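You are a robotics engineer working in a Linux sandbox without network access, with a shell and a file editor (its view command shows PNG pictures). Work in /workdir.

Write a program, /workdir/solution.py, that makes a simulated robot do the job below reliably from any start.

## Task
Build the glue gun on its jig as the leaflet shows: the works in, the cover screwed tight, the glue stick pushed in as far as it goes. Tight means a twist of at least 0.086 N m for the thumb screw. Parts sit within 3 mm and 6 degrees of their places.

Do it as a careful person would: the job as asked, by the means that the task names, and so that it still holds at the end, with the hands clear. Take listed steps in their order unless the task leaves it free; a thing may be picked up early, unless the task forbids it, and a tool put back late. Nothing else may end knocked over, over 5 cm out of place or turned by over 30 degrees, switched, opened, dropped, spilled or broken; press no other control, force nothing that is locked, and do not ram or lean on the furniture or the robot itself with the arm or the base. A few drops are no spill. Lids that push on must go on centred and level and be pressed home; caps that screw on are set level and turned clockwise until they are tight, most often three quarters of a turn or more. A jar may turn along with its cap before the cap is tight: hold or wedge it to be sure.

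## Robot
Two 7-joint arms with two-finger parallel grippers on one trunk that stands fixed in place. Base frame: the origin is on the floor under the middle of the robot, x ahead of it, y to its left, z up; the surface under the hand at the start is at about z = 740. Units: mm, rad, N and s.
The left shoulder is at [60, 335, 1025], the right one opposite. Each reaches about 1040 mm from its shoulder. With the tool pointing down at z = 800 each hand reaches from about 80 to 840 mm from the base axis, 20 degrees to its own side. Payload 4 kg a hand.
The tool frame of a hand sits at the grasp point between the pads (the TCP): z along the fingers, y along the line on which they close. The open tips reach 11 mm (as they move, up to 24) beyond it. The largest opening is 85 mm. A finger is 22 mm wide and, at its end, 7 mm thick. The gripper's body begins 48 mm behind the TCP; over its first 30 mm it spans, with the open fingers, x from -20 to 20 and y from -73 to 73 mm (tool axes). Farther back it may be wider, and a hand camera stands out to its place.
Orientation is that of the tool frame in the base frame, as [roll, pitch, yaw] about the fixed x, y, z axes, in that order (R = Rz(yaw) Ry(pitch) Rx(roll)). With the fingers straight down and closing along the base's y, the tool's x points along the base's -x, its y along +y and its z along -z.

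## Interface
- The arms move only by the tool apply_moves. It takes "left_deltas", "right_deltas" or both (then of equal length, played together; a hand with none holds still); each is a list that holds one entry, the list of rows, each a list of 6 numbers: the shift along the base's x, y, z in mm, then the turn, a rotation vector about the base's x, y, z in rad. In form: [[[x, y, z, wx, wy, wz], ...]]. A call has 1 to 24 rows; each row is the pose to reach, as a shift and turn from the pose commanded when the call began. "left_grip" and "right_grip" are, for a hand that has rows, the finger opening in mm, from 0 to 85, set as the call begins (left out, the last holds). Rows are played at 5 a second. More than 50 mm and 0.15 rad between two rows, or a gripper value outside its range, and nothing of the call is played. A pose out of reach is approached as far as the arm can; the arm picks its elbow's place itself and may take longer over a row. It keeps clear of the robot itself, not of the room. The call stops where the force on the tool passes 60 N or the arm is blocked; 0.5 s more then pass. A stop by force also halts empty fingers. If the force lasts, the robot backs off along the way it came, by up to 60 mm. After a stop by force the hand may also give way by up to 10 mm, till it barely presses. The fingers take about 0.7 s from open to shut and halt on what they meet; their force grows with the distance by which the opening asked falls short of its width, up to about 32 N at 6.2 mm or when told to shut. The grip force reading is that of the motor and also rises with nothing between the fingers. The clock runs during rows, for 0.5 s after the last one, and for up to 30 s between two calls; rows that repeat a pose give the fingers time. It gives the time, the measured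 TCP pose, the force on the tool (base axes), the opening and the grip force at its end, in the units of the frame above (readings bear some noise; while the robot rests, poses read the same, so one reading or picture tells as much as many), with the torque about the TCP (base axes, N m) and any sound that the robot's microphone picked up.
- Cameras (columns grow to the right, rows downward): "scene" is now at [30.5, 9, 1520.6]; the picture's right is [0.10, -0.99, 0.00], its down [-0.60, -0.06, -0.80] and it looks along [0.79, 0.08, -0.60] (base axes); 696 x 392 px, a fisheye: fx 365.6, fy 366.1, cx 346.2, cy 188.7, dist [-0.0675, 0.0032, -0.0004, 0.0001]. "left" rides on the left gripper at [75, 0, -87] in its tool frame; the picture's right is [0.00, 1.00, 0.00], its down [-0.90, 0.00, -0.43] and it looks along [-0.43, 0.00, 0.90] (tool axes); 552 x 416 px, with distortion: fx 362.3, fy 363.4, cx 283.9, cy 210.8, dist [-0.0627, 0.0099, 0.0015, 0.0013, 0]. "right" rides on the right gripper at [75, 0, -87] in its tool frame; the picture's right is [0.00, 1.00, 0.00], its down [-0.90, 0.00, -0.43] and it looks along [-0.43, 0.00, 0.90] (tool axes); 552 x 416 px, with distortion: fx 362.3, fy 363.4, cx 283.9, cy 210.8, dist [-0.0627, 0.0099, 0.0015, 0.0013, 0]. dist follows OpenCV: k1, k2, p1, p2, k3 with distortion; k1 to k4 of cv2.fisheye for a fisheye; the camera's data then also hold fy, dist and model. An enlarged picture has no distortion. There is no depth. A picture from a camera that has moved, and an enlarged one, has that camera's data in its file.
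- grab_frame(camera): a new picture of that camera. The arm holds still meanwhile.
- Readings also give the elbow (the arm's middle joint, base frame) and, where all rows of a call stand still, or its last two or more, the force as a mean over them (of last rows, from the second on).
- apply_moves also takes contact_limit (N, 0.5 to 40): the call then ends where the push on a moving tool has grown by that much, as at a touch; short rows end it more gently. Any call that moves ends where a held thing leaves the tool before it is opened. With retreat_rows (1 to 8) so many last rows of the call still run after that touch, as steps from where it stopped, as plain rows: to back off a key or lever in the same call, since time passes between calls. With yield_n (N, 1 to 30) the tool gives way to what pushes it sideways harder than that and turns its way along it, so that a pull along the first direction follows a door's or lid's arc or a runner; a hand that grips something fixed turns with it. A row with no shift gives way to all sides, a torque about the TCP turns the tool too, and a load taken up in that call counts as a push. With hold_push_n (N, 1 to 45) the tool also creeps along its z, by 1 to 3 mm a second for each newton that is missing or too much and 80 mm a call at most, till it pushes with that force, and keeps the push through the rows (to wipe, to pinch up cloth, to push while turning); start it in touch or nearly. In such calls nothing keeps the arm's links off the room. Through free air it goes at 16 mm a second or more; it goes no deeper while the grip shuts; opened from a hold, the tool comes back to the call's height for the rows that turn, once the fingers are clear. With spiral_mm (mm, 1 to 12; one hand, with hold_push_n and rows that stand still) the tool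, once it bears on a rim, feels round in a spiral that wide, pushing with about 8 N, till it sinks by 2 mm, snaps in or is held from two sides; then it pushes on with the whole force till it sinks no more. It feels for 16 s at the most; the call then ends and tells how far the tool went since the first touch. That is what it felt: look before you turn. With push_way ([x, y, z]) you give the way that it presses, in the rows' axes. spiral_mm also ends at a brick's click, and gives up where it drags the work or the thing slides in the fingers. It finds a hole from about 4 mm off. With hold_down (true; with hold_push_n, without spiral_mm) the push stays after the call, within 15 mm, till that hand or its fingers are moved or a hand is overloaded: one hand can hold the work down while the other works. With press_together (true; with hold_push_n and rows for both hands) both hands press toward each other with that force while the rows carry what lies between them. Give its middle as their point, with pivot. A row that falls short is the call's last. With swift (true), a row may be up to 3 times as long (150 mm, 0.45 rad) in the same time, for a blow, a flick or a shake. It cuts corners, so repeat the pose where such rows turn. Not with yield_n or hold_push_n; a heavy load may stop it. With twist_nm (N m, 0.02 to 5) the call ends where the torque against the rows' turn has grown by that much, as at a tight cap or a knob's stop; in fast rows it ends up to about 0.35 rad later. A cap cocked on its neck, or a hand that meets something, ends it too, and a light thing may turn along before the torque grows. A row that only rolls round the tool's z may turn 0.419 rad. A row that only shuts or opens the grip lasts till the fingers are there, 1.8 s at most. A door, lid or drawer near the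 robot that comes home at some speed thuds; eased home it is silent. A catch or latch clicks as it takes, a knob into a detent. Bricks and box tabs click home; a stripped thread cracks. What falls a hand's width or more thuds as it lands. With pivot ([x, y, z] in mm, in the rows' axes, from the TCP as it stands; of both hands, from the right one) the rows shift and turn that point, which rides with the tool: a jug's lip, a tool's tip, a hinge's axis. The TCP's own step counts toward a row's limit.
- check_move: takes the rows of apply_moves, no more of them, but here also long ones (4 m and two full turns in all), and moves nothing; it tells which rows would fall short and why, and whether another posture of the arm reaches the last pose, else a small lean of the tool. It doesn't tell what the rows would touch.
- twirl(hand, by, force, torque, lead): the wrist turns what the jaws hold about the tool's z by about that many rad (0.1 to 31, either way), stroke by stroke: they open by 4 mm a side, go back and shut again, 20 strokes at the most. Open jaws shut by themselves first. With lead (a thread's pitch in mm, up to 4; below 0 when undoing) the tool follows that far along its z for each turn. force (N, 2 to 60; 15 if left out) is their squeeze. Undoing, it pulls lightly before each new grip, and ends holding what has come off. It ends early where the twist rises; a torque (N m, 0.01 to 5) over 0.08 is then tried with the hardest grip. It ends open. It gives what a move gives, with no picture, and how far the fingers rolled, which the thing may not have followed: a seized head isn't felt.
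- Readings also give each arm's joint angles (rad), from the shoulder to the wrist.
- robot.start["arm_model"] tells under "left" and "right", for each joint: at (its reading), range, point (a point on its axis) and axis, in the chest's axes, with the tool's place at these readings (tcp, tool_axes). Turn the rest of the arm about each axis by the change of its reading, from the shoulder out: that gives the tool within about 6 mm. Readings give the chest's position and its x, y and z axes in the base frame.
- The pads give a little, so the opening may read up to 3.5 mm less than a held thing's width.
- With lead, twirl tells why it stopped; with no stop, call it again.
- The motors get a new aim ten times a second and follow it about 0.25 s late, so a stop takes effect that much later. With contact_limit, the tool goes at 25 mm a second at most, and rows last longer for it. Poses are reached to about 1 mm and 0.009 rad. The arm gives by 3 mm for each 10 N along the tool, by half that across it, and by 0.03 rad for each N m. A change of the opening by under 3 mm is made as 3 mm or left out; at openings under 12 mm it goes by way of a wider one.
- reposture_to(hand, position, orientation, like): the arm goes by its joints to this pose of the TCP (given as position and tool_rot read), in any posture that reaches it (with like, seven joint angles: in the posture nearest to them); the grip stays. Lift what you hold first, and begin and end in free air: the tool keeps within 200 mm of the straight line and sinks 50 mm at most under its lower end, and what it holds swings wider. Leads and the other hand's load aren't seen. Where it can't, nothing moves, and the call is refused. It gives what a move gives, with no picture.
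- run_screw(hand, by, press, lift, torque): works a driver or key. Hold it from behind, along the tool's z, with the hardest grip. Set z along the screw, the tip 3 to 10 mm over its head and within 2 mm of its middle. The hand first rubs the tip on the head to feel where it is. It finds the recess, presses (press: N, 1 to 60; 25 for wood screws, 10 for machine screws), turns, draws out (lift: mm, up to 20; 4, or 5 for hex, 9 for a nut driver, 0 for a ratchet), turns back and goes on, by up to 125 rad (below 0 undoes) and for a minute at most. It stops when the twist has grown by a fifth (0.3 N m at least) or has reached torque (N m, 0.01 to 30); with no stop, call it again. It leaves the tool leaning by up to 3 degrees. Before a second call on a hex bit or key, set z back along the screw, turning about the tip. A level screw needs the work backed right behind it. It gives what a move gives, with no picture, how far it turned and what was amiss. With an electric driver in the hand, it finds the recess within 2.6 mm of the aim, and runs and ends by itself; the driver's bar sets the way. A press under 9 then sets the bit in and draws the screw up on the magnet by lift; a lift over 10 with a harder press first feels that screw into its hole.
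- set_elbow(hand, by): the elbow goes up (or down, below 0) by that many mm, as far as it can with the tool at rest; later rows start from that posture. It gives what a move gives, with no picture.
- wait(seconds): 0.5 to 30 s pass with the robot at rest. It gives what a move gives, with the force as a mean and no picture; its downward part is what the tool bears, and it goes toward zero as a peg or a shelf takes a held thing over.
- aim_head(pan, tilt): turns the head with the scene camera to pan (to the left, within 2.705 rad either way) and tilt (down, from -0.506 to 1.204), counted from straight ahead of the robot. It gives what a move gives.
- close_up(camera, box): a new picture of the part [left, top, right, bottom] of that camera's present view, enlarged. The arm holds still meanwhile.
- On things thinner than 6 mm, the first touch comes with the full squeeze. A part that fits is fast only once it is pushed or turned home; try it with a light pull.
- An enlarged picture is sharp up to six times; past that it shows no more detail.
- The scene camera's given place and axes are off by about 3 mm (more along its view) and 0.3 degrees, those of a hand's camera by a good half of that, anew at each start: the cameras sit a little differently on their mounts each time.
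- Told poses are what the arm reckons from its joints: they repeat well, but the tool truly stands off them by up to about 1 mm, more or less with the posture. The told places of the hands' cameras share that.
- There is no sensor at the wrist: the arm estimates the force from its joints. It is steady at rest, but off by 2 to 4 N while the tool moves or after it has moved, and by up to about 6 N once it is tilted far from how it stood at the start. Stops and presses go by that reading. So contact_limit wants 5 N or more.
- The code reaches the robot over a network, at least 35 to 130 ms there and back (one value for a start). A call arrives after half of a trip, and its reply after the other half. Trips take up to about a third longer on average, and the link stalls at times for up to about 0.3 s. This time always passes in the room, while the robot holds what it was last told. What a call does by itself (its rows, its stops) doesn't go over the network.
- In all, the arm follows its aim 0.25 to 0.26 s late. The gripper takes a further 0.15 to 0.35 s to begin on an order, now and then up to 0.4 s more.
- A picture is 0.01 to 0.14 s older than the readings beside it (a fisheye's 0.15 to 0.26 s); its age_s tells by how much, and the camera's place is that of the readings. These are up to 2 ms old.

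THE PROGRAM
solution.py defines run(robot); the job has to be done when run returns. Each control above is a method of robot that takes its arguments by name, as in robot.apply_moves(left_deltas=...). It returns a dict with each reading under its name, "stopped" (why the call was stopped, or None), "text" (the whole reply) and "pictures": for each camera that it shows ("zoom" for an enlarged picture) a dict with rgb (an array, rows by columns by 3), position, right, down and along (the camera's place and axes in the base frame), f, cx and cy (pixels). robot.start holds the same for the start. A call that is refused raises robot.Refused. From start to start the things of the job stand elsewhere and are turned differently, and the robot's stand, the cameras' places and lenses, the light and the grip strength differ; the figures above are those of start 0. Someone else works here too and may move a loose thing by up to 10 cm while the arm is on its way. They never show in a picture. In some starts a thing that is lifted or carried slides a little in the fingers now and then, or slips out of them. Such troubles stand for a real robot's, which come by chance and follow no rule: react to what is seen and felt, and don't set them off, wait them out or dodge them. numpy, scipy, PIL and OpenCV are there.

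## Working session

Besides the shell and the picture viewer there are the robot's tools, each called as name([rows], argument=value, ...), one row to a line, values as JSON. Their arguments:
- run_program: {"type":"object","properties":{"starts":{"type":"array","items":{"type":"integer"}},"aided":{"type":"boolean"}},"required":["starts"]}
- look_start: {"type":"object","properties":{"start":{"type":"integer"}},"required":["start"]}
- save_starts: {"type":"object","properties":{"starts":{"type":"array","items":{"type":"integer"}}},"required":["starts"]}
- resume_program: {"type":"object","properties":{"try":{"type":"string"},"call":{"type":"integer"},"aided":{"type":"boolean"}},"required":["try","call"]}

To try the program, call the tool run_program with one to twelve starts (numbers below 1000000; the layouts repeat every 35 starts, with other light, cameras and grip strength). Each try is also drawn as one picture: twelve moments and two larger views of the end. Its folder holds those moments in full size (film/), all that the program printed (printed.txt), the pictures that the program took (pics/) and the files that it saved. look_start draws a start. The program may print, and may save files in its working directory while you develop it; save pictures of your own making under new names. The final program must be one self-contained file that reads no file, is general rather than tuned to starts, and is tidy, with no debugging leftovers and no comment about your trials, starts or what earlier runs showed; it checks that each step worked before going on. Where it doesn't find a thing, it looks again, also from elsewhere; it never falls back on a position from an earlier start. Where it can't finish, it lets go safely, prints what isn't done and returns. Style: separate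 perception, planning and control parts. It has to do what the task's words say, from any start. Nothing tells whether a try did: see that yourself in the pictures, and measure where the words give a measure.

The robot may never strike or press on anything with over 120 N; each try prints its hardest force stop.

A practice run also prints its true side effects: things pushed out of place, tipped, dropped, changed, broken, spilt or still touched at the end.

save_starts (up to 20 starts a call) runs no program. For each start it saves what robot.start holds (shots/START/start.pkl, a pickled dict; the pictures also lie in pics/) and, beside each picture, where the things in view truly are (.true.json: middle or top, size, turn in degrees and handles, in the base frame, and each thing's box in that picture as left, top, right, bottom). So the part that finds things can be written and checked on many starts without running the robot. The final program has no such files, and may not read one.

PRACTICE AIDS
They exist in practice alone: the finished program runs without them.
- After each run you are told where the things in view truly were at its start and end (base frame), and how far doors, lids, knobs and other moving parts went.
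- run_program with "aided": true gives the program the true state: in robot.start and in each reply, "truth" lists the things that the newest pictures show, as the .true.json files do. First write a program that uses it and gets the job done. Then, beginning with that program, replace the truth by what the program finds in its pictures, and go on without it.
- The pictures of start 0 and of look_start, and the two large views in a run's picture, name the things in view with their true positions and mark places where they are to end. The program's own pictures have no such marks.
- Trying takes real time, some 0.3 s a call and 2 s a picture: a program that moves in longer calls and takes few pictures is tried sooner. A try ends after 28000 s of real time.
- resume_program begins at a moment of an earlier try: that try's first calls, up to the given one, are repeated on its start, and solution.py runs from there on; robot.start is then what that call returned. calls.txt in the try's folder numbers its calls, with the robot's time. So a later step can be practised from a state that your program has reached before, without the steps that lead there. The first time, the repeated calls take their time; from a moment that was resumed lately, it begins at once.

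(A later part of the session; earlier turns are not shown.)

View /workdir/runs/064_start351/film.png

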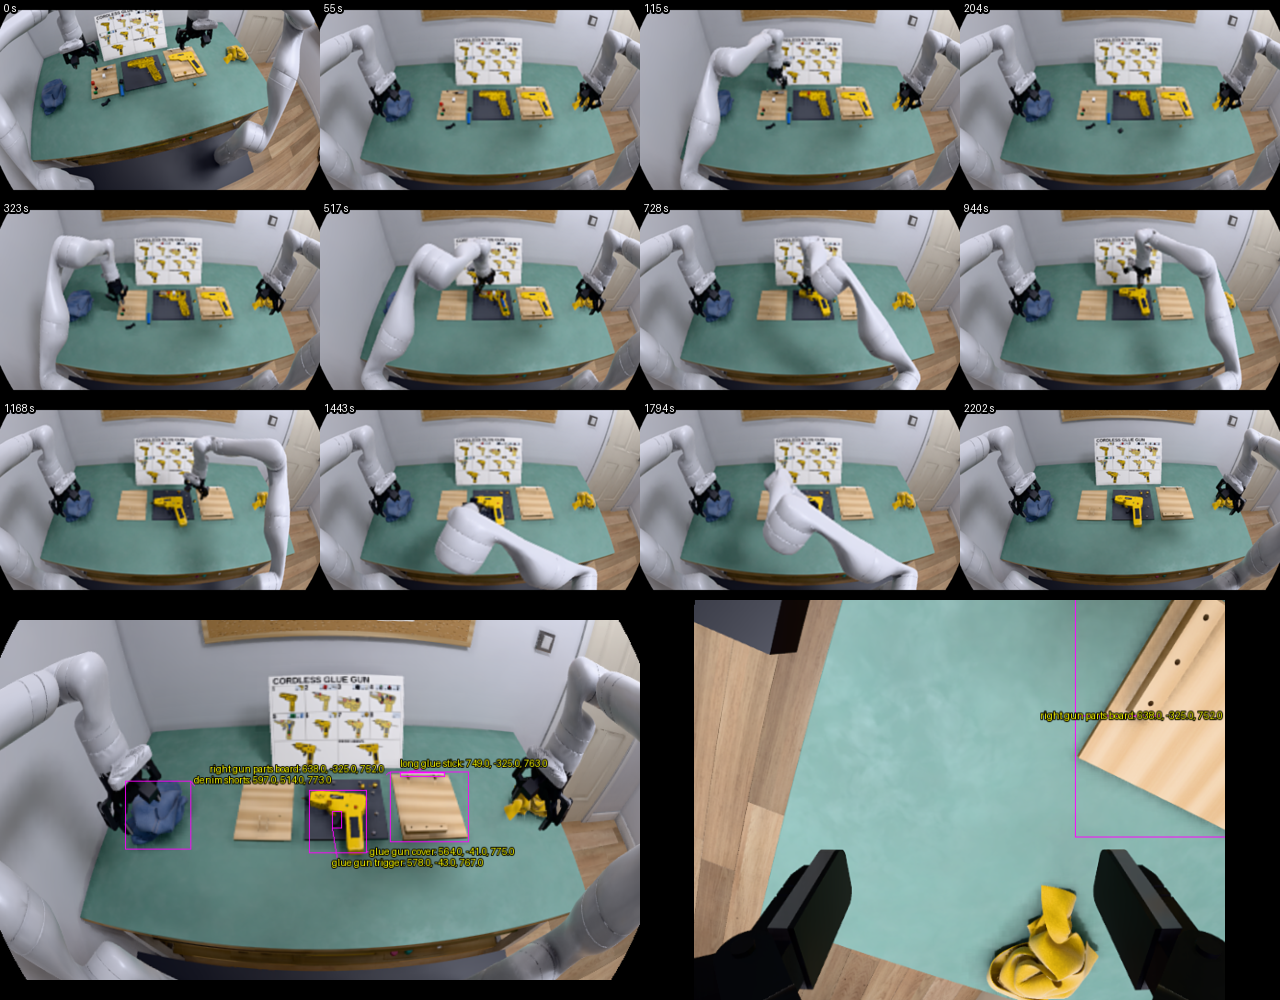

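View /workdir/runs/064_start354/film.png

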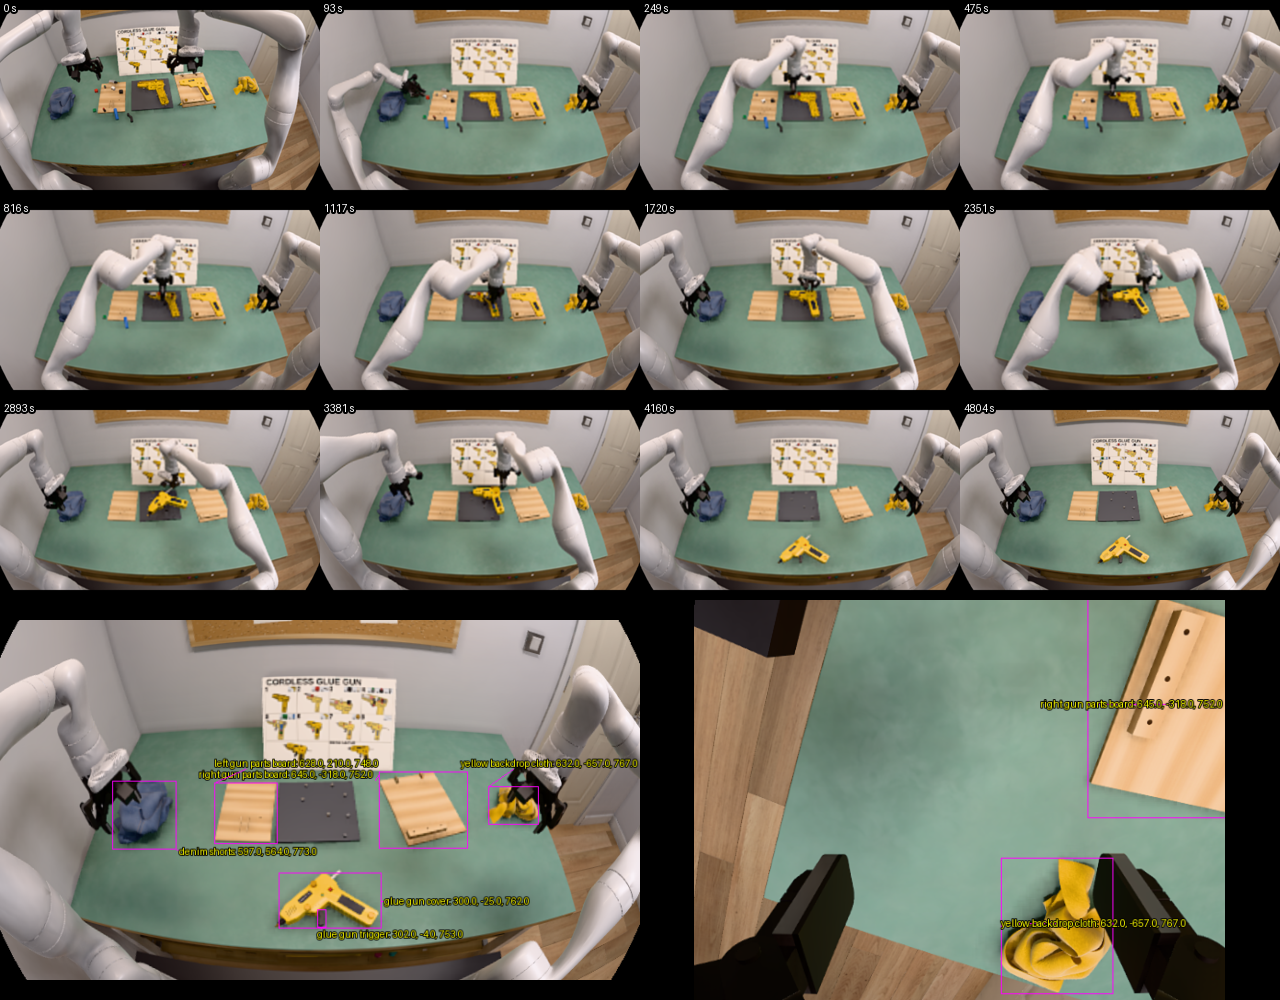

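```bash
cd /workdir && sed -n 1,345p src/70_job.py
```

```text
# ======================================================================================
# The job: looking
# ======================================================================================


class Stuck(Exception):
    """A step that cannot be done."""


class Bench:
    """The robot at its table: brings arms out and home, and looks for things."""

    def __init__(self, robot):
        self.robot, self.world = robot, World()
        self.arms = {side: Arm(robot, side) for side in SIGNS}
        self.arm, self.head = self.arms["left"], None

    def ground(self, *left_out):
        return Ground(self.world, *left_out)

    def park(self, *arms):
        for arm in arms:
            if gap(arm.pose, arm.home)[0] > 10:
                arm.travel(arm.home, self.ground())

    def other(self):
        """The arm that is not at work."""
        return next(arm for arm in self.arms.values() if arm is not self.arm)

    def use(self, side):
        """The arm of a side, with the other one out of its way."""
        self.arm = self.arms[side]
        self.park(self.other())
        return self.arm

    def prepare(self):
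        """Calibrate the cameras and find everything."""
        self.park(*self.arms.values())
        for arm in self.arms.values():
            for aside in (0, 120, 240):
                if aside:
                    arm.travel(moved(arm.home, -aside * SIGNS[arm.side] * Y), self.ground())
                if arm.calibrate() > 0.55:
                    break
            self.park(arm)
        self.head, housing = Head(self.robot), self.world["housing"]
        self.find_large_things()
        rough = housing.centre
        T = refine(housing.kind, housing.pose, self.views_of(rough, 230, 115), 13, 1.5, 0.3)
        housing.pose, housing.placed = level_at(T, JIG_TOP), True
        self.head.correction = shift(*housing.centre - rough)
        for thing in self.world.known(housing):
            thing.pose = self.head.correction @ thing.pose
        self.world["jig"].pose = housing.pose
        for side, arm in self.arms.items():
            sign = SIGNS[side]
            arm.home[1, 3] = sign * min(sign * arm.home[1, 3], sign * self.world.middle[1] + 420)
        self.park(*self.arms.values())
        self.find_small_things()

    def find_large_things(self):
        world = self.world
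        things = [world[name] for name in LARGE if name != "jig"]
        for thing in things:
            thing.pose = thing.pose if thing.placed else None
        world.clutter = []
        for middle, radius in (((620, 0), 560), ((680, 150), 420), ((680, -150), 420)):
            wide = self.head.look(np.r_[middle, JIG_TOP], radius)
            find_fixtures(world, wide, self.head.look)
            world.clutter = world.clutter or find_clutter(world, wide)
            if all(thing.pose is not None for thing in things):
                return
        missing = [thing.name for thing in things if thing.pose is None]
        if missing != ["cover"]:
            raise Stuck("found no " + ", no ".join(missing))

    def find_small_things(self):
        world = self.world
        loose = [t for t in world.things.values() if not t.placed and t.name not in LARGE]
        rows = ([self.head.look(world.middle + (x, y, 0), 160) for y in range(-450, 451, 150)]
                for x in (-40, -290, 150))
        find_parts(world, loose, rows)

    def survey(self, _):
        """Find all loose things anew with the head camera."""
        self.park(*self.arms.values())
        self.find_large_things()
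        self.find_small_things()

    def scan(self, part):
        """Search the table for a part with the hand cameras."""
        spots = itertools.product((360, 180, 0, -180, -360), (50, -110, -250))
        find_parts(self.world, [part], (self.views_of(self.world.middle + (x, y, 0), 290, 150, 1)
                                        for y, x in spots))

    def views_of(self, point, distance, radius, count=2, axis=0 * Z):
        """Pictures of a point that one hand takes from different sides."""
        ground = self.ground()
        costs = {side: plan_view(side, arm.aim, point, distance, [], ground)[1]
                 - 2 * (arm is self.arm) for side, arm in self.arms.items()}
        arm, views, eyes = self.use(min(costs, key=costs.get)), [], []
        for _ in range(count + 2):
            goal, cost = plan_view(arm.side, arm.aim, point, distance, eyes, ground, axis)
            if len(views) < count and np.isfinite(cost):
                eyes.append(apply(goal, CAMERA))
                arm.travel(goal, ground, 85)
                view = arm.look(point, radius)
                view.pose = moved(view.pose, Z * np.median(arm.height_errors))
                views += [view] * bool(view.off_centre(point) < 0.3)
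        return views

    def inspect(self, part):
        """Measure a part and what lies around it from near by; returns whether it is there."""
        world, spot, rise = self.world, part.centre, None
        if part.name == "stick" and world.uppermost.overlaps(part.shape, part.pose):
            spot = apply(world["housing"].pose, (105, 0, BORE))
        distance, radius = (230, 115) if part.shape.reach > 60 else (180, 55)
        axis = part.pose[:3, 0] * (part.name == "stick")
        views = self.views_of(spot, distance, radius, axis=axis)
        if not views:
            return False
        anchor = world["jig"] if part.name == "cover" else world.uppermost
        if anchor in world.near(spot, 40):
            rise = remeasure_anchor(world, anchor, spot, views)
        T = measure_part(world, part, views)
        if T is None:
            return False
        part.pose, part.sure = T, True
        for thing in world.known(part):
            guessed = not (thing.sure or thing.placed or thing.name in FIXTURES)
            if guessed and thing.overlaps(part.shape, T):
                thing.pose = None
        flat = lying_flat(world, part) if rise is None else None
        if flat is not None:
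            part.pose, rise = flat, apply(flat, part.shape.centre)[2] - part.centre[2]
        if rise is not None:
            self.arm.height_errors.append(np.median(self.arm.height_errors) + rise)
        remeasure_around(world, part, views)
        return True

    def gauge_gun(self):
        """Measure anew where the gun lies."""
        gun = self.world.uppermost
        remeasure_anchor(self.world, gun, gun.centre, self.views_of(gun.centre, 250, 130))

    def locate(self, part):
        """Measure a part where it was last seen, or else search for it.

        A stick inside the gun shows too little of itself for a search, so it is looked for there.
        """
        if part.pose is not None and self.inspect(part):
            return
        hidden = [self.world["housing"].pose @ stick_at(STICK_HOME)] * (part.name == "stick")
        for search in (self.survey, self.scan) * 2:
            part.pose = None
            search(part)
            for guess in hidden + part.guesses[:3]:
                part.pose, part.sure = guess, False
                if self.inspect(part):
                    return
        part.pose = None
        raise Stuck(f"the {part.name} is nowhere to be seen")


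# ======================================================================================
# The job: handling
# ======================================================================================

HOVER = 30.0


class Handler:
    """Picks parts up, puts them in or down, and works on them."""

    def __init__(self, bench):
        self.bench, self.world = bench, bench.world
        self.part = self.in_hand = self.width = None

    @property
    def arm(self):
        return self.bench.arm

    def straddle(self, part, transfer):
        """Bring the open fingers round a part; returns its pose in the hand if that worked."""
        arm, shape = self.bench.use(transfer.side), part.shape
        T, others = transfer.start, self.world.blockers(part, part.centre)
        above = moved(backed(T @ transfer.grasp, 12), 23 * Z)
        if not arm.travel(above, self.bench.ground(), transfer.opening):
            return None
        view = arm.look(apply(T @ transfer.grasp, 15 * Z), min(25 + shape.reach, 90))
        T = fit(shape, T, [view], (1, 1, 0.3, 0.01, 0.01, 1 / shape.reach), NEAR_REACHES, others)
        part.quality = evidence(shape, T, [view], others), gap(T, transfer.start)  # DBG
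        if evidence(shape, T, [view], others)[0] < 0.3:
            return None
        hand = T @ transfer.grasp
        arm.feel(line(arm.aim, backed(hand, 12), 5) + line(backed(hand, 12), hand, 3), 9)
        x, _, z = apply(inverse(hand), arm.pose[:3, 3])
        if np.hypot(x, z) < 2.5:
            return shift(-x, 0, -z) @ inverse(transfer.grasp)
        self.arm.withdraw()
        return None

    def pick(self, part, transfer):
        """Grip a part and lift it; returns whether it came along."""
        in_hand = self.straddle(part, transfer)
        if in_hand is not None:
            width = self.arm.jaws(0)
            rough = transfer.end is None
            if abs(width - transfer.width) < 1.5 or rough and width > 3:
                self.part, self.width = part, round(width, 0) if rough else transfer.width
                self.note_grip(in_hand)
                self.arm.move(moved(self.arm.aim, 25 * Z), 8)
                if self.holds():
                    return True
            self.release(transfer.opening)
        part.sure = False
        return False

    def note_grip(self, in_hand):
        self.in_hand, self.arm.load = in_hand, apply(in_hand, self.part.shape.corners)

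    def holds(self):
        """Whether the part is still between the fingers; if so, its pose is brought up to date."""
        there = abs(self.arm.width - self.width) < 3
        if there:
            self.part.pose = self.arm.pose @ self.in_hand
        return there

    def release(self, opening):
        if self.part and not self.holds():
            print(f"The {self.part.name} has slipped out of the fingers; looking for it.")
        self.arm.jaws(opening)
        self.part, self.arm.load = None, np.zeros((0, 3))
        self.arm.withdraw()

    def hand_for(self, T):
        """The hand pose that brings the held part to T."""
        return T @ inverse(self.in_hand)

    def carry(self, T):
        """Take the held part to T; returns whether it got there."""
        return self.arm.travel(self.hand_for(T), self.bench.ground(self.part)) and self.holds()

    def sight(self, anchor, goal, doubt):
        """Hover over a goal, and measure the held part and its anchor in the same picture.

        The cover hovers to one side, as it would hide the housing.
        Returns the goal as corrected, or None if the part cannot be brought there.
        """
        arm, part = self.arm, self.part
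        aside = 70 * SIGNS[arm.side] * Y * bool(anchor and part.name == "cover")
        if not self.carry(moved(goal, HOVER * Z + aside)):
            return None
        point = apply(arm.pose, 15 * Z) - 0.4 * HOVER * Z
        view = arm.look(point, min(30 + part.shape.reach, 90))
        part.pose = measure_held(part, arm.pose, view, doubt)
        self.note_grip(inverse(arm.pose) @ part.pose)
        if anchor:
            tie = inverse(anchor.pose) @ goal
            remeasure_anchor(self.world, anchor, point, [view])
            goal = anchor.pose @ tie
        hand = self.hand_for(goal)[None]
        ground = self.bench.ground(part)
        cost = (ground.cramp(moved(hand, 2 * Z), self.width, self.width + 1)
                + ground.strain(arm.side, moved(hand, 20 * Z) @ shift(z=8)))
        return goal if np.isfinite(cost).all() else None

    def lower(self, T, beyond):
        """Lower the held part until it touches or is beyond T; returns how far above T it is."""
        arm, hand = self.arm, self.hand_for(T)
        arm.touch(pose(arm.aim[:3, :3], np.r_[arm.aim[:2, 3], hand[2, 3] - beyond]), 9)
        return arm.pose[2, 3] - hand[2, 3]

    def wiggle(self, pivot):
        """Feel around with the part barely pressed down, so that it can drop in."""
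        arm, degrees = self.arm, min(3, 120 / self.part.shape.reach)
        base = moved(arm.aim, Z * (arm.pose[2, 3] - arm.aim[2, 3] - 0.5))
        offsets = [turn_about(pivot, Z, degrees * k) for k in (0, 0.5, -0.5, 1, -1)]
        offsets += [shift(*point) for point in circle(0 * Z, Z, 2.6, 8)] + [np.eye(4)]
        arm.follow([offset @ base for offset in offsets for _ in range(2)])

    def insert(self, goal, slack):
        """Lower the held part into its opening, trying spot after spot; returns if it went in."""
        arm, hand, name = self.arm, self.hand_for(goal), self.part.kind.name
        entry, level = ENTRIES[name], HOVER - 4
        search = Search(apply(hand, CAMERA) - goal[:3, 3], entry)
        for _ in range(9):
            arm.move(moved(hand, search.next_aim() + level * Z), 10)
            tried, height = (arm.pose - hand)[:3, 3] * (1, 1, 0), self.lower(goal, 2)
            if entry.inside - 1 < height < entry.caught and name != "screw" and self.holds():
                self.wiggle(goal[:3, 3])
                height = self.lower(goal, 2)
            if height <= entry.inside + slack or not self.holds():
                break
            search.missed(tried, height < entry.caught)
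            level = max(entry.free, height + 2.5)
            arm.move(moved(arm.aim, Z * (hand[2, 3] + level - arm.aim[2, 3])), 5)
        return height <= entry.inside + slack

    def put(self, transfer):
        """Put the held part where the transfer ends; returns whether it found its way there."""
        arm, goal = self.arm, transfer.end
        for attempt in range(3):
            goal = self.sight(transfer.anchor, goal, attempt > 0)
            if goal is None:
                break
            if not transfer.anchor:
                arm.move(moved(self.hand_for(goal), (HOVER - 4) * Z))
                self.lower(goal, 0.5)
            there = not transfer.anchor or self.insert(goal, 0.5 * attempt)
            if not self.holds():
                break
            if there:
                arm.ease(Z)
                self.release(opening_for(self.width, True))
                return True
        self.lay_down()
        return False

    @contextmanager
    def jig_held(self):
        """Hold the jig down with the free hand, so that a push on the gun does not slide it."""
        bench, helper, gun = self.bench, self.bench.other(), self.world["housing"].pose
        ground = bench.ground(self.part)
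        _, hand = plan_press(apply(gun, JIG_HOLD), ground, [helper.side], gun[:3, 0])
        arrived = helper.travel(moved(hand, 10 * Z), ground, 0)
        if arrived and helper.touch(moved(hand, -8 * Z), 8, 2):
            helper.bear_down(25)
        try:
            yield
        finally:
            helper.withdraw()
            bench.park(helper)

    def feed(self, transfer):
        """Thread the held stick into the rear of the gun; returns whether it went in."""
        housing, aloft = self.world["housing"], shift(-105, 0, 6)
        tie = inverse(housing.pose) @ transfer.end
        if self.sight(self.world["cover"], housing.pose @ aloft @ tie, True) is not None:
            start, way = housing.pose @ tie, -housing.pose[:3, 0]
            if self.carry(start):
                with self.jig_held():
                    if self.thread(self.hand_for(start), way):
```

```bash
cd /workdir && sed -n 345,674p src/70_job.py
```

```text
                    if self.thread(self.hand_for(start), way):
                        self.drive(moved(self.hand_for(start), (STICK_OUT - STICK_HOME) * way), way)
                        return True
        self.lay_down()
        return False

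    def thread(self, hand, way):
        """Feel for the opening with the stick's tip, and push it through the guide."""
        arm = self.arm
        for offset in (0 * Z, *circle(0 * Z, way, 4.4, 6), *circle(0 * Z, way, 9, 8)):
            start, depth = moved(hand, offset), np.inf
            arm.move(start, 6)
            for force in (10, 18, 26):
                if depth > STICK_OUT - GUIDE_MOUTH and self.holds():
                    arm.touch(moved(start, (50 + force) * way), force, 3)
                    depth = (arm.pose - start)[:3, 3] @ way
                    if depth > 45 and self.holds():
                        return True
            if not self.holds():
                break
            arm.move(start, 6)
        return False

    def drive(self, home, way):
        """Push the held stick on until it stops, the hand then being at home, and let it go."""
        arm = self.arm
        arm.move(moved(home, way * (way @ (arm.aim - home)[:3, 3])), 2)
        for force in (13, 18, 24, 30) if self.holds() else ():
            before = arm.pose
            arm.touch(moved(home, (10 + force) * way), force, 3 if force < 15 else 2)
            short = way @ (home - arm.pose)[:3, 3]
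            if not self.holds() or short < -4 or short < 3 and gap(arm.pose, before)[0] < 1.5:
                break
        arm.ease(way)
        self.release(opening_for(self.width, True))

    def push_stick(self, stick, transfer):
        """Grip the stick where it juts out of the gun, and push it further in."""
        in_hand = self.straddle(stick, transfer)
        if in_hand is not None:
            with self.jig_held():
                self.arm.jaws(0)
                self.part, self.width, self.in_hand = stick, transfer.width, in_hand
                self.drive(self.hand_for(transfer.end), -self.world["housing"].pose[:3, 0])

    def lay_down(self):
        """Set whatever the hand holds down on a free spot, the same way up."""
        part = self.part
        if self.holds():
            T = plan_rest(self.world, part, self.arm.side, self.in_hand, self.width)
            self.carry(moved(T, HOVER * Z))
        if self.holds():
            self.lower(T, 8)
        if not self.holds():
            T = self.arm.pose @ self.in_hand
            below = Relief(self.world.bodies(part), 0.0).under(apply(T, part.shape.points))
            part.pose = part.kind.resting(T, np.percentile(below, 80))
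        part.sure = False
        self.release(self.width + 15)

    def press(self, side, hand, force):
        """Press down with the shut fingers from a hand pose."""
        arm = self.bench.use(side)
        if arm.travel(moved(hand, 8 * Z), self.bench.ground(), 0):
            arm.touch(moved(hand, -30 * Z), force, 2)
            self.arm.withdraw()

    def swing(self, part, transfer):
        """Push a part that turns on a pin to where the transfer ends, between the open fingers."""
        if self.straddle(part, transfer) is not None:
            self.arm.move(transfer.end @ transfer.grasp, 1.5)
            self.arm.withdraw()

    def stroke(self, point, first, degrees):
        """Turn a screw clockwise, let go and swing back; returns whether the fingers held it."""
        arm, upright = self.arm, first[2, 2] < -0.9999
        angles = np.linspace(0, degrees, int(np.ceil(degrees / (22 if upright else 8))) + 1)
        poses = [turn_about(point, Z, -angle) @ first for angle in angles]
        held = abs(arm.jaws(0) - 16) < 2 and not arm.follow(poses[1:]) and abs(arm.width - 16) < 2
        arm.jaws(25)
        return held and not arm.follow(poses[-2::-1] + [first])

    def turn_screw(self, screw, boss, count):
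        """Give a screw count turns; returns whether it then stands still under a full grip."""
        world, ground = self.world, self.bench.ground(screw)
        cover = world["cover"]
        point = apply(cover.pose, (*boss, 0))
        strokes = plan_strokes(point, ground, self.arm.side)
        if strokes is None:
            raise Stuck(f"no hand can turn the {screw.name}")
        arm = self.bench.use(strokes.side)

        def look():
            view = arm.look(point + HEAD * Z, 42)
            remeasure_anchor(world, cover, point, [view])
            return knurl_phase(view, apply(cover.pose, (*boss, HEAD)))

        if not arm.travel(moved(strokes.first, 20 * Z), self.bench.ground(), 25):
            return False
        look()
        first = moved(strokes.first, apply(cover.pose, (*boss, 0)) - point)
        point, phases = apply(cover.pose, (*boss, 0)), []
        arm.move(moved(first, 18 * Z))
        arm.touch(first, 9)
        sweeps = [strokes.sweep] * int(np.ceil(360 * count / strokes.sweep))
        arrived = gap(arm.pose, first)[0] < 2.5
        if arrived and arm.jaws(0) < 2:
            screw.pose = None
        elif arrived and all(self.stroke(point, first, sweep) for sweep in sweeps):
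            screw.pose = world["housing"].pose @ screw_at(boss, 0)
            phases = [look() for _ in range(2) if self.stroke(point, first, 50)]
        self.arm.withdraw()
        return len(phases) == 2 and alike(*phases) > 0.5


# ======================================================================================
# The job: its steps
# ======================================================================================


class Job:
    def __init__(self, robot):
        self.bench = Bench(robot)
        self.world, self.hands = self.bench.world, Handler(self.bench)

    @property
    def gun(self):
        return self.world["housing"].pose

    def error(self, part, place):
        """The shift and the turn (degrees) by which a part is off a place, in the gun's frame."""
        T = part.kind.nearest(inverse(self.gun) @ part.pose, place)
        return np.split(difference(T, place) * np.repeat([1, 180 / np.pi], 3), 2)

    def within(self, part, place, aside, above, degrees):
        offset, turned = self.error(part, place)
        return (np.hypot(*offset[:2]) < aside and offset[2] < above
                and np.linalg.norm(turned) < degrees)

    def bring(self, part, places, done, put=None, sides=tuple(SIGNS)):
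        """Move a part to places in the gun's frame until done() holds; returns the tries made."""
        bench, shunned, misses = self.bench, {side: [] for side in SIGNS}, 0
        part.placed = False
        for tries in range(14):
            bench.locate(part)
            if done():
                part.placed = True
                return tries
            goal = Place([self.gun @ place for place in places], self.world.uppermost, sides)
            ground, side = bench.ground(part), bench.arm.side
            proper = partial(plan_transfer, part.kind, part.pose, goal,
                             stages_for(self.world, part), ground, side, shunned)
            rough = partial(plan_scoop, part, ground, side, shunned)
            transfer = (proper() or rough()) if misses < 3 else (rough() or proper())
            misses %= 3
            if transfer is None:
                for thing in self.world.near(part.centre, part.shape.reach + 20, part):
                    if thing.swings:
                        bench.inspect(thing)
                part.pose = None if tries % 2 else part.pose
                part.sure = False
            elif not self.hands.pick(part, transfer):
                shunned[transfer.side].append(transfer.start @ transfer.grasp)
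                part.pose = None if transfer.end is None else part.pose
                misses += 1
            elif transfer.end is None:
                self.hands.lay_down()
            elif not (put if put and transfer.final else self.hands.put)(transfer):
                shunned[transfer.side].append(transfer.end @ transfer.grasp)
        raise Stuck(f"the {part.name} does not get to its place")

    def fit_work(self, name):
        """Put one of the works into the housing; returns whether it had to be moved."""
        part, seat = self.world[name], seat_of(name)
        above, degrees = {"cell": (7, 10), "trigger": (1.8, 25)}.get(name, (1.6, 5))
        tries = self.bring(part, [shift(z=4.5 * (name == "cell")) @ seat],
                           lambda: self.within(part, seat, 2.2, above, degrees))
        if name == "cell":
            self.press_cell()
        if name == "trigger":
            self.align_trigger(3.5)
        return tries > 0

    def press_cell(self):
        cell, seat = self.world["cell"], seat_of("cell")
        for force in (22, 32, 40, 40, 40, None):
            if self.within(cell, seat, 2.2, 1.2, 2):
                return
            if force:
                T = cell.kind.nearest(cell.pose, self.gun @ seat)
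                point = apply(T, (0, np.clip(600 * T[2, 1], -22, 22), 0)) + 9 * Z
                sides = self.bench.arm.side, self.bench.other().side
                side, hand = plan_press(point, self.bench.ground(cell), sides)
                self.hands.press(side, hand, force)
                cell.pose = self.gun @ seat
                self.bench.locate(cell)
        raise Stuck("the cell does not go home")

    def align_trigger(self, tolerance):
        """Swing the trigger on its pin until it points as the leaflet shows."""
        bench, trigger, seat = self.bench, self.world["trigger"], seat_of("trigger")
        shunned = {side: [] for side in SIGNS}
        for attempt in range(8):
            angle = self.error(trigger, seat)[1][2]
            if abs(angle) < tolerance + 0.25 * attempt:
                return
            goal = turn_about(trigger.pose[:3, 3], Z, -angle - 2.2 * np.sign(angle)) @ trigger.pose
            transfer = plan_transfer(LEVER, trigger.pose, Place([goal]), [],
                                     bench.ground(trigger), bench.arm.side, shunned, True)
            if transfer:
                self.hands.swing(trigger, transfer)
                shunned[transfer.side].append(transfer.start @ transfer.grasp)
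            bench.inspect(trigger)
        raise Stuck("the trigger stays askew")

    def check_works(self):
        for _ in range(4):
            if not any([self.fit_work(name) for name in WORKS]):
                return
        raise Stuck("the works do not stay in their places")

    def fit_cover(self):
        bench, cover, seat = self.bench, self.world["cover"], shift(z=COVER_TOP)
        checked = False

        def make_ready():
            nonlocal checked
            bench.locate(cover)
            checked = np.linalg.norm(cover.centre - self.world["housing"].centre) > 160
            if checked:
                self.check_works()

        def put(transfer):
            if not checked:
                self.hands.lay_down()
            elif self.hands.put(transfer):
                return True
            make_ready()
            return False

        def seated():
            heights = apply(cover.pose, np.c_[BOSSES, np.zeros(3)])[:, 2] - JIG_TOP - COVER_TOP
            cover.heights = heights  # DBG
            return self.within(cover, seat, 4, 3, 3) and heights.max() < 1.5

        make_ready()
        self.bring(cover, [seat], seated, put)
        cover.pose = level_at(cover.pose, JIG_TOP + COVER_TOP)
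        cover.placed = False
        self.world.move(self.world["housing"], cover.pose @ inverse(seat))
        cover.placed = True

    def fit_screw(self, screw, boss):
        seat, still = screw_at(boss, 0), False
        for _ in range(8):
            self.bring(screw, [screw_at(boss, LET_GO)], lambda: self.within(screw, seat, 5, 12, 20))
            rise = self.error(screw, seat)[0][2]
            if still and rise < 2.5:
                return
            still = self.hands.turn_screw(screw, boss, np.clip(rise / PITCH + 0.6, 0.8, 7))
        raise Stuck(f"the {screw.name} does not get tight")

    def fit_stick(self):
        bench, stick, home = self.bench, self.world["stick"], stick_at(STICK_HOME)
        shunned, sides = {side: [] for side in SIGNS}, ["left" if self.gun[1, 0] > 0 else "right"]

        for _ in range(4):
            self.bring(stick, [stick_at(STICK_OUT), stick_at(20), home],
                       lambda: self.world.threaded(stick.pose), self.hands.feed, sides)
            if self.error(stick, home)[0][0] < 1.8:
                return
            transfer = plan_transfer(stick.kind, stick.pose, Place([self.gun @ home], None, sides),
                                     [], bench.ground(stick), bench.arm.side, shunned, True)
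            if transfer:
                self.hands.push_stick(stick, transfer)
        raise Stuck("the stick does not go home")

    def check_trigger(self):
        """Look at the trigger once more, as work on the gun can swing it on its pin."""
        if not any(self.bench.inspect(self.world["trigger"]) for _ in range(3)):
            raise Stuck("the trigger is not to be seen")
        self.align_trigger(2.5)

    def steps(self):
        yield "the survey of the table", self.bench.prepare
        for name in WORKS:
            yield "the " + name, partial(self.fit_work, name)
        yield "the cover", self.fit_cover
        for screw, boss in zip(self.world.screws, BOSSES):
            yield "the " + screw.name, partial(self.fit_screw, screw, boss)
        yield "the glue stick", self.fit_stick

    def trouble_with(self, action):
        """Carry out an action; returns what kept it from its end, if anything did."""
        try:
            action()
        except Exception as reason:
            return reason
        return None

    def let_go(self):
        if self.hands.part:
            self.hands.lay_down()
        self.bench.park(*self.bench.arms.values())

    def attempt(self, step):
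        """Do a step, a second time after trouble; returns the trouble if that lasts."""
        for _ in range(2):
            trouble = self.trouble_with(step)
            if not trouble:
                break
            self.trouble_with(self.let_go)
            self.trouble_with(self.bench.gauge_gun)
        return trouble

    def run(self):
        steps = list(self.steps())
        for done, (_, step) in enumerate(steps):
            trouble = self.attempt(step)
            if trouble:
                print(f"Stopped: {trouble}. Not done:", ", ".join(name for name, _ in steps[done:]))
                break
        trouble = self.world["cover"].placed and self.attempt(self.check_trigger)
        if trouble:
            print(f"Stopped: {trouble}. Not done: the last check of the trigger")
        self.trouble_with(self.let_go)


def run(robot):
    Job(robot).run()
```

```bash
cd /workdir && cat src/60_control.py; cat dev/dbg.py dev/build.sh
```

```text
# ======================================================================================
# Control: the cameras and the arms
# ======================================================================================

TOUCHED = "row's line"
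HOME_JOINTS = [-0.6, 0.1, -0.3, 1.8, 0.0, 1.3, 2.3]


class Camera:
    def __init__(self, robot, name):
        self.robot, self.name = robot, name
        self.lens = robot.start["pictures"][name]
        self.size = np.array(self.lens["rgb"].shape[1::-1])
        self.correction, self.gain = np.eye(4), np.ones(3)

    def pixel_of(self, point, T):
        """Where a point lies in the plain picture when the camera stands at T, and its scale."""
        lens, local = self.lens, apply(inverse(T), point)
        ray = local[:2] / max(local[2], 1.0)
        radius = np.linalg.norm(ray) + 1e-9
        if lens["model"] == "fisheye":
            angle = np.arctan(radius)
            ray *= angle / radius * np.polyval([*lens["dist"][::-1], 1], angle ** 2)
        else:
            ray *= np.polyval([*lens["dist"][1::-1], 1], min(radius, 1) ** 2)
        place = ray * (lens["f"], lens["fy"]) + (lens["cx"], lens["cy"])
        return place, lens["f"] / np.linalg.norm(local)

    def close_up(self, centre, radius, T, aspect):
        place, scale = self.pixel_of(centre, T)
        half = np.minimum(max(34, radius * scale) * np.array([aspect, 1]), self.size / 2 - 1)
        place = np.clip(place, half, self.size - 1 - half)
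        frame = [int(value) for value in np.r_[place - half, place + half].round()]
        return self.robot.close_up(camera=self.name, box=frame)["pictures"]["zoom"]


class Head(Camera):
    def __init__(self, robot):
        super().__init__(robot, "scene")
        robot.aim_head(pan=0.0, tilt=0.85)
        self.pose = camera_pose(robot.grab_frame(camera="scene")["pictures"]["scene"])
        spot = np.array([400, 0, TABLE])
        self.gain = white_balance(self.look(spot, 400), spot, (50, 300))

    def look(self, centre, radius):
        return View(self.close_up(centre, radius, self.pose, 1.0), self.correction, self.gain)


class Arm(Camera):
    """An arm with its gripper and camera. aim is the pose that the robot was last told."""

    def __init__(self, robot, side):
        super().__init__(robot, side)
        self.side = side
        self.read(robot.start)
        self.aim, self.samples = self.pose, 6
        self.mount = inverse(self.pose) @ camera_pose(self.lens)
        self.home = hand_pose((380, 430 * SIGNS[side], 1040), 65 * SIGNS[side])
        self.load = np.zeros((0, 3))
        self.height_errors = [0.5]

    def read(self, reply):
        turned = Rotation.from_euler("xyz", reply[self.side + "_tool_rot"]).as_matrix()
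        self.pose = pose(turned, reply[self.side + "_position"])
        self.width = reply[self.side + "_width"]
        self.force = np.array(reply[self.side + "_wrist_force"])
        _, shoulder, _, _, _, wrist, roll = np.degrees(reply[self.side + "_joint angles"])
        self.roll, self.twisted = -SIGNS[self.side] * roll, min(shoulder, wrist) < -5
        return reply["stopped"]

    def play(self, rows, grip=None, **options):
        options[self.side + "_deltas"] = [np.asarray(rows, float).tolist()]
        if grip is not None:
            options[self.side + "_grip"] = float(min(grip, 85))
        return self.read(self.robot.apply_moves(**options))

    def follow(self, poses, grip=None, free=False, **options):
        """Pass through the poses; returns why the robot stopped short, if it did."""
        for first in range(0, len(poses), 22):
            part, before = poses[first:first + 22], self.aim
            stopped = self.play([difference(T, before) for T in part], grip, **options)
            self.aim = part[-1]
            (distance, angle), push = gap(self.pose, self.aim), np.linalg.norm(self.force)
            if stopped and TOUCHED in stopped:
                passed = [T for A, B in zip([before, *part], part) for T in line(A, B, 0.1)]
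                self.aim = min(passed, key=lambda T: np.hypot(*gap(T, self.pose)))
                self.samples = min(self.samples, 4)
                return stopped
            if stopped or max(distance, 2 * angle) > (4 if free else 10 + 1.5 * push):
                self.aim, self.samples = self.pose, 1
                return stopped
        if free:
            self.samples = min(self.samples + 1, 12)
            self.aim = nudged(self.aim, difference(self.pose, self.aim) / self.samples)
        return None

    def move(self, goal, step=20.0, **options):
        """Go straight to the goal."""
        return self.follow(line(self.aim, goal, step) + [goal], **options)

    def feel(self, poses, force):
        """Pass through the poses until something pushes back; returns whether it did.

        A stop that leaves no push behind was a jolt in the arm's own joints.
        """
        while True:
            before = self.pose[:3, 3]
            stopped = self.follow(poses, contact_limit=force)
            if not stopped or TOUCHED not in stopped:
                return bool(stopped)
            way = self.pose[:3, 3] - before
            if np.linalg.norm(way) < 2 or self.force @ unit(way) < -3.5:
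                return True
            poses = poses[np.argmin([gap(T, self.aim)[0] for T in poses]):]

    def touch(self, goal, force, step=3.0):
        """Go straight towards the goal until something pushes back; returns whether it did."""
        return self.feel(line(self.aim, goal, step), force)

    def ease(self, way):
        """Stop pushing along a way, so that the hand does not jump on when it lets go."""
        self.move(moved(self.aim, way * (way @ (self.pose - self.aim)[:3, 3])))

    def withdraw(self):
        """Draw the fingers back along the pads, then up."""
        back = backed(self.aim, 12)
        self.follow(line(self.aim, back, 4) + line(back, moved(back, 25 * Z), 9))

    def untwist(self):
        """Rise into free air and go home by the joints, into the posture that the plans assume."""
        aloft = np.r_[(self.aim + self.home)[:2, 3] / 2, self.home[2, 3]]
        self.move(moved(self.aim, 30 * Z))
        self.move(moved(self.aim, aloft - self.aim[:3, 3]) @ turn(Z, self.roll / 5), 40)
        angles = Rotation.from_matrix(self.home[:3, :3]).as_euler("xyz")
        with suppress(self.robot.Refused):
            self.read(self.robot.reposture_to(hand=self.side, position=self.home[:3, 3].tolist(),
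                                              orientation=angles.tolist(), like=HOME_JOINTS))
            self.aim, self.samples = self.pose, 1

    def travel(self, goal, ground, grip=None):
        """Go to the goal over everything on the table; returns whether the hand got there."""
        for _ in range(3):
            if self.twisted:
                self.untwist()
            outline = np.vstack([*hand_skin(0, 85), self.load])
            route = plan_route(self.side, self.roll, self.aim, goal, outline, ground)
            if self.follow(route, grip, free=True):
                return False
            distance, angle = gap(self.pose, goal)
            if distance < 4 and angle < 2:
                return True
        return False

    def bear_down(self, force):
        """Keep pushing down with a force until the hand is moved again."""
        self.play(np.zeros((8, 6)), hold_push_n=force, push_way=[0, 0, -1], hold_down=True)
        self.aim, self.samples = self.pose, 1

    def jaws(self, width):
        self.play([np.zeros(6)], width)
        return self.width

    def look(self, centre, radius):
        picture = self.close_up(centre, radius, self.pose @ self.mount, self.size[0] / self.size[1])
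        view = View(picture, self.pose @ self.correction @ inverse(self.pose), self.gain)
        view.blockers = [(finger_shape(round(self.width)), self.pose, 0.5)]
        return view

    def calibrate(self):
        """Learn the camera's colour cast and its true place; returns how well that went."""
        spot = np.r_[self.pose[:2, 3], TABLE]
        self.gain = self.gain * white_balance(self.look(spot, 80), spot, (50, 50))
        self.correction, views, widths = np.eye(4), [], []
        for width in (44, 22):
            widths.append(self.jaws(width))
            view = self.look(apply(self.pose, 12 * Z), width / 2 + 8)
            view.pose, view.blockers = inverse(self.pose) @ view.pose, []
            views.append(view)
        self.correction, share = mount_error(widths, views)
        return share


# ---- development hooks ----
import time, pickle, traceback, resource, base64, zlib
np.set_printoptions(precision=1, suppress=True, linewidth=200)
cv2.setNumThreads(1)
LOG = open("log.txt", "w"); REC = open("rec.pkl", "wb"); CLOCK = [0.0, 0]; PICS = []; JOB = []; T0 = time.time(); RESUME = None; LAST = None
def d6(A, B): return difference(A, B) * [1, 1, 1, 57.3, 57.3, 57.3]
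def fmt(x):
    if isinstance(x, (tuple, list)): return "(" + " ".join(map(fmt, x)) + ")"
    return "%.2f" % x if isinstance(x, (float, np.floating)) else str(x)
def log(*a): print("%4d c%d" % tuple(CLOCK), *map(fmt, a), file=LOG, flush=True)
def note(view, items, tag):
    im = (np.clip(view.light * 1.3, 0, 1) ** (1 / 2.2) * 255).astype(np.uint8)
    for shape, T in items:
        t = Trace(view, shape, T)
        for u, o in zip(view.project(t.points), t.outline): cv2.circle(im, (int(u[0] * 16), int(u[1] * 16)), 12, (255, 0, 255) if o else (0, 255, 255), -1, cv2.LINE_AA, 4)
    cv2.putText(im, "%d %s" % (len(PICS), tag), (5, 20), 0, .7, (255, 0, 0), 2); cv2.imwrite("n%03d.jpg" % len(PICS), im[..., ::-1]); PICS.append(tag); return "n%d" % (len(PICS) - 1)
def hook(owner, name):
    def deco(f):
        orig = owner[name] if isinstance(owner, dict) else getattr(owner, name)
        g = lambda *a, **k: f(orig, *a, **k)
        if isinstance(owner, dict): owner[name] = g
        else: setattr(owner, name, g)
    return deco
def snap(w): return {n: (t.pose, t.sure, t.placed, list(t.guesses)) for n, t in w.things.items()}, [sh.solids[0].corners for sh, _ in w.clutter]
def record(what, views, **k):
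    pickle.dump(dict(what=what, call=CLOCK[1], side=JOB[0].bench.arm.side, world=snap(JOB[0].world), views=[dict(jpg=v.jpg, gain=v.gain, pose=v.pose, focal=v.focal, middle=v.middle, hand=getattr(v, "hand", None)) for v in views], **k), REC); REC.flush()
@hook(View, "__init__")
def _(f, s, picture, correction, gain): f(s, picture, correction, gain); s.jpg, s.gain = cv2.imencode(".jpg", picture["rgb"], [cv2.IMWRITE_JPEG_QUALITY, 98, cv2.IMWRITE_JPEG_SAMPLING_FACTOR, cv2.IMWRITE_JPEG_SAMPLING_FACTOR_444])[1], gain
@hook(Arm, "look")
def _(f, s, *a): v = f(s, *a); v.hand = s.pose, s.width; return v
class Spy:
    def __init__(self, robot): self._r = robot
    def __getattr__(self, n):
        f = getattr(self._r, n)
        if not callable(f) or n == "Refused": return f
        def g(**k):
            CLOCK[1] += 1; r = f(**k); CLOCK[0] = r.get("time", CLOCK[0])
            extra = [l for l in r["text"].split("\n") if l and not l.startswith(("left", "right", "time", "chest", "head", "stopped")) and n == "apply_moves"]
            extra = [l for l in extra if "so far" not in l]
            if r.get("stopped") and ("contact_limit" not in k or "row's line" not in r["stopped"]) or any("sound" in l or "heard" in l for l in extra): log("   !", n, str(r.get("stopped"))[:110], [l[:110] for l in extra])
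            for side in SIGNS:
                if side + "_deltas" in k: TORQ.append((r[side + "_ft_torque"][2], r[side + "_grasp_force"]))
                if side + "_deltas" in k or k.get("hand") == side: print(CLOCK[1], side, *r[side + "_position"], *r[side + "_tool_rot"], *r[side + "_elbow"], *r[side + "_joint angles"], file=TRC, flush=True)
            return r
        return g
TORQ = []
TRC = open("trace.txt", "w")
G = globals()
@hook(G, "measure_part")
def _(f, w, p, views):
    record("part", views, name=p.name); before = p.centre; T = f(w, p, views); P = p.pose if T is None else T
    log("  measure", p.name, "ok" if T is not None else "NOTFOUND", p.quality, "at", apply(P, p.shape.centre), "moved", apply(P, p.shape.centre) - before, "up", P[2, :3].round(2).tolist(), [note(v, [(p.shape, P)], p.name) for v in views]); return T
@hook(G, "measure_held")
def _(f, p, hand, view, doubt):
    record("held", [view], name=p.name, doubt=doubt); T = f(p, hand, view, doubt); d = d6(inverse(hand) @ T, inverse(hand) @ p.pose); log("  held", p.quality, d, note(view, [(p.shape, T)], "held " + p.name)); return T
@hook(G, "remeasure_anchor")
def _(f, w, a, point, views):
    record("anchor", views, name=a.name, point=point); P = a.pose; r = f(w, a, point, views); log("  anchor", a.name, a.quality, d6(a.pose, P)[[0, 1, 5]], "rise", r, note(views[0], [(a.shape, a.pose)], "anchor") if a.quality[0] < .5 else ""); return r
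@hook(G, "sightings")
def _(f, w, parts, views): record("find", views, names=[p.name for p in parts]); return f(w, parts, views)
@hook(G, "find_parts")
def _(f, w, parts, batches):
    f(w, parts, batches); sc = lambda T: int(next(s for s, _, P in find_parts.found if P is T))
    log("find_parts", [(p.name, p.centre.round(), [sc(T) for T in p.guesses[:3]]) for p in parts if p.pose is not None], *(["MISSING", p.name] for p in parts if p.pose is None))
@hook(G, "find_large")
def _(f, t, *a): f(t, *a); log("find_large", t.name, [apply(T, t.shape.centre).round() for T in t.guesses] or "MISSING")
@hook(G, "plan_scoop")
def _(f, *a): p = f(*a); log(" SCOOP", p and (p.side, p.width, p.cost)); return p
@hook(G, "plan_transfer")
def _(f, kind, *a):
    t = time.process_time(); p = f(kind, *a); tl = lambda T: int(np.degrees(np.arccos(min(1, -(T @ p.grasp)[2, 2]))))
    if p is None: record("noplan", [], name=kind.name, T=a[0], goal=a[1].poses)
    log(" plan", kind.name, p and (p.side, p.width, "final" if p.final else "stage", p.cost, tl(p.start), tl(p.end)) or "NONE", "%.1fs" % (time.process_time() - t)); return p
@hook(G, "plan_strokes")
def _(f, *a): p = f(*a); log(" strokes", p and (p.side, p.sweep, p.tilt)); return p
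@hook(G, "knurl_phase")
def _(f, view, top): record("knurl", [view], top=top); note(view, [], "knurl"); return f(view, top)
@hook(G, "alike")
def _(f, a, b): r = f(a, b); log("  alike", r, np.linalg.norm(a), np.linalg.norm(b), "n%d" % (len(PICS) - 1)); return r
@hook(Handler, "pick")
def _(f, s, part, tr):
    part.quality = None; r = f(s, part, tr); log(" pick" if r else " PICK FAILED", part.quality, "width", s.arm.width, "" if r else s.arm.last); return r
@hook(Arm, "jaws")
def _(f, s, w):
    r = f(s, w)
    if w == 0: s.last = r
    return r
Arm.last = None
@hook(Handler, "stroke")
def _(f, s, *a):
    TORQ.clear(); r = f(s, *a)
    if not r: log("  STROKE FAILED", s.arm.last, s.arm.width)
    if a[2] == 50: log("  twist", s.arm.side, [tuple(round(float(x), 3) for x in q) for q in TORQ])
    return r
@hook(Handler, "lower")
def _(f, s, T, b):
    h = f(s, T, b); log("  lower", h, "xy", d6(s.arm.pose, s.hand_for(T))[[0, 1, 3, 4, 5]], "F", s.arm.force); return h
@hook(Handler, "lay_down")
def _(f, s): log(" LAY DOWN", s.arm.width); return f(s)
TRACE = [False]
@hook(Arm, "follow")
def _(f, s, poses, *a, **k):
    r = f(s, poses, *a, **k)
    if TRACE[0] and not k.get("free"): log("    at", apply(inverse(JOB[0].gun), s.pose[:3, 3]), "F", s.force, "stop" if r else "")
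    return r
for _n in ("press", "drive", "swing", "thread"):
    @hook(Handler, _n)
    def _(f, s, *a, _n=_n): log(" " + _n); TRACE[0] = True; r = f(s, *a); TRACE[0] = False; return r
@hook(Arm, "feel")
def _(f, s, poses, force):
    c = CLOCK[1]; r = f(s, poses, force)
    if CLOCK[1] - c > int(np.ceil(len(poses) / 22)): log("   feel again", CLOCK[1] - c, r, s.force)
    return r
@hook(Search, "__init__")
def _(f, s, sight, play): f(s, sight, play); s.u = unit(sight * (1, 1, 0)); s.n = 0; s.el = np.degrees(np.arccos(unit(sight)[2]))
@hook(Search, "next_aim")
def _(f, s):
    a = f(s); s.n += 1
    if s.n > 1: log("  peck", s.n, "toward camera %.1f aside %.1f" % (a @ s.u, a @ np.cross(Z, s.u)), "ray", s.el)
    return a
@hook(Arm, "bear_down")
def _(f, s, force): p = s.pose; f(s, force); log("  bear down", s.side, d6(s.pose, p), "F", s.force, "tilt", np.degrees(np.arccos(-s.pose[2, 2])))
@hook(Job, "error")
def _(f, s, p, place):
    e = f(s, p, place); key = (CLOCK[1], p.name)
    if np.linalg.norm(e[0]) < (160 if p.name == "stick" else 25) and key != getattr(s, "key", None): s.key = key; log("  error", p.name, e, getattr(p, "heights", ""))
    return e
@hook(Arm, "travel")
def _(f, s, goal, *a):
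    r = f(s, goal, *a)
    if not r: log("  TRAVEL SHORT", s.side, d6(s.pose, goal), "goal", goal[:3, 3], np.array(posture(s.side, goal)), "roll", s.roll)
    return r
@hook(Arm, "calibrate")
def _(f, s): r = f(s); log("calibrate", s.side, r, d6(s.correction, np.eye(4)), s.gain); return r
@hook(Job, "trouble_with")
def _(f, s, action):
    r = f(s, action)
    if r:
        log("TROUBLE", "".join(traceback.format_exception(r))[-600:] if not isinstance(r, Stuck) else r)
        if not RETRY: raise r
    return r
RETRY = True
def slim(c): return {k: (dict(v, rgb=None) if k == "lens" else v) for k, v in c.__dict__.items() if k != "robot"}
@hook(Job, "steps")
def _(f, s):
    steps = list(f(s)); names = [n for n, _ in steps]
    for name, step in steps[names.index(RESUME["name"]) + 1 if RESUME else 0:names.index(LAST) + 1 if LAST else None]:
        def g(name=name, step=step):
            log("==", name); step(); b = s.bench
            pickle.dump(dict(name=name, clock=list(CLOCK), world=snap(s.world), arms={k: slim(a) for k, a in b.arms.items()}, head=slim(b.head), side=b.arm.side), open("state%d.pkl" % CLOCK[1], "wb"))
        yield name, g
def revive(cls, d, robot): o = cls.__new__(cls); o.__dict__.update(d); o.robot = robot; return o
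def make_job(robot):
    if not RESUME: return Job(robot)
    job = Job.__new__(Job); b = job.bench = Bench.__new__(Bench); b.robot, b.world = robot, World(); CLOCK[:] = RESUME["clock"]
    b.arms = {k: revive(Arm, d, robot) for k, d in RESUME["arms"].items()}; b.arm, b.head = b.arms[RESUME["side"]], revive(Head, RESUME["head"], robot)
    for n, v in RESUME["world"][0].items(): t = b.world[n]; t.pose, t.sure, t.placed, t.guesses = v
    b.world.clutter = [(Shape([Solid(*np.split(c, 2), 0.0, "table")], (), 1000), np.eye(4)) for c in RESUME["world"][1]]
    job.world, job.hands = b.world, Handler(b); return job
def run(robot):
    job = make_job(Spy(robot)); JOB.append(job)
    try: G.get("experiment", Job.run)(job)
    except Exception: print(traceback.format_exc()[-300:])
    log("== end"); print("t %d calls %d real %d cpu %d MB %d" % (*CLOCK, time.time() - T0, time.process_time(), resource.getrusage(0).ru_maxrss / 1024))
#!/bin/bash
# usage: build.sh [extra files appended]; without extras the '# DBG' lines are dropped
cd /workdir
python - "$@" <<'P'
import sys,glob
text="\n\n\n".join(open(f).read().strip("\n") for f in sorted(glob.glob("src/*.py")))+"\n"
if len(sys.argv)==1: text="".join(l for l in text.splitlines(True) if not l.endswith("# DBG\n"))
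open("solution.py","w").write(text+"".join(open(f).read() for f in sys.argv[1:]))
P
python -m py_compile solution.py && wc -l solution.py
```

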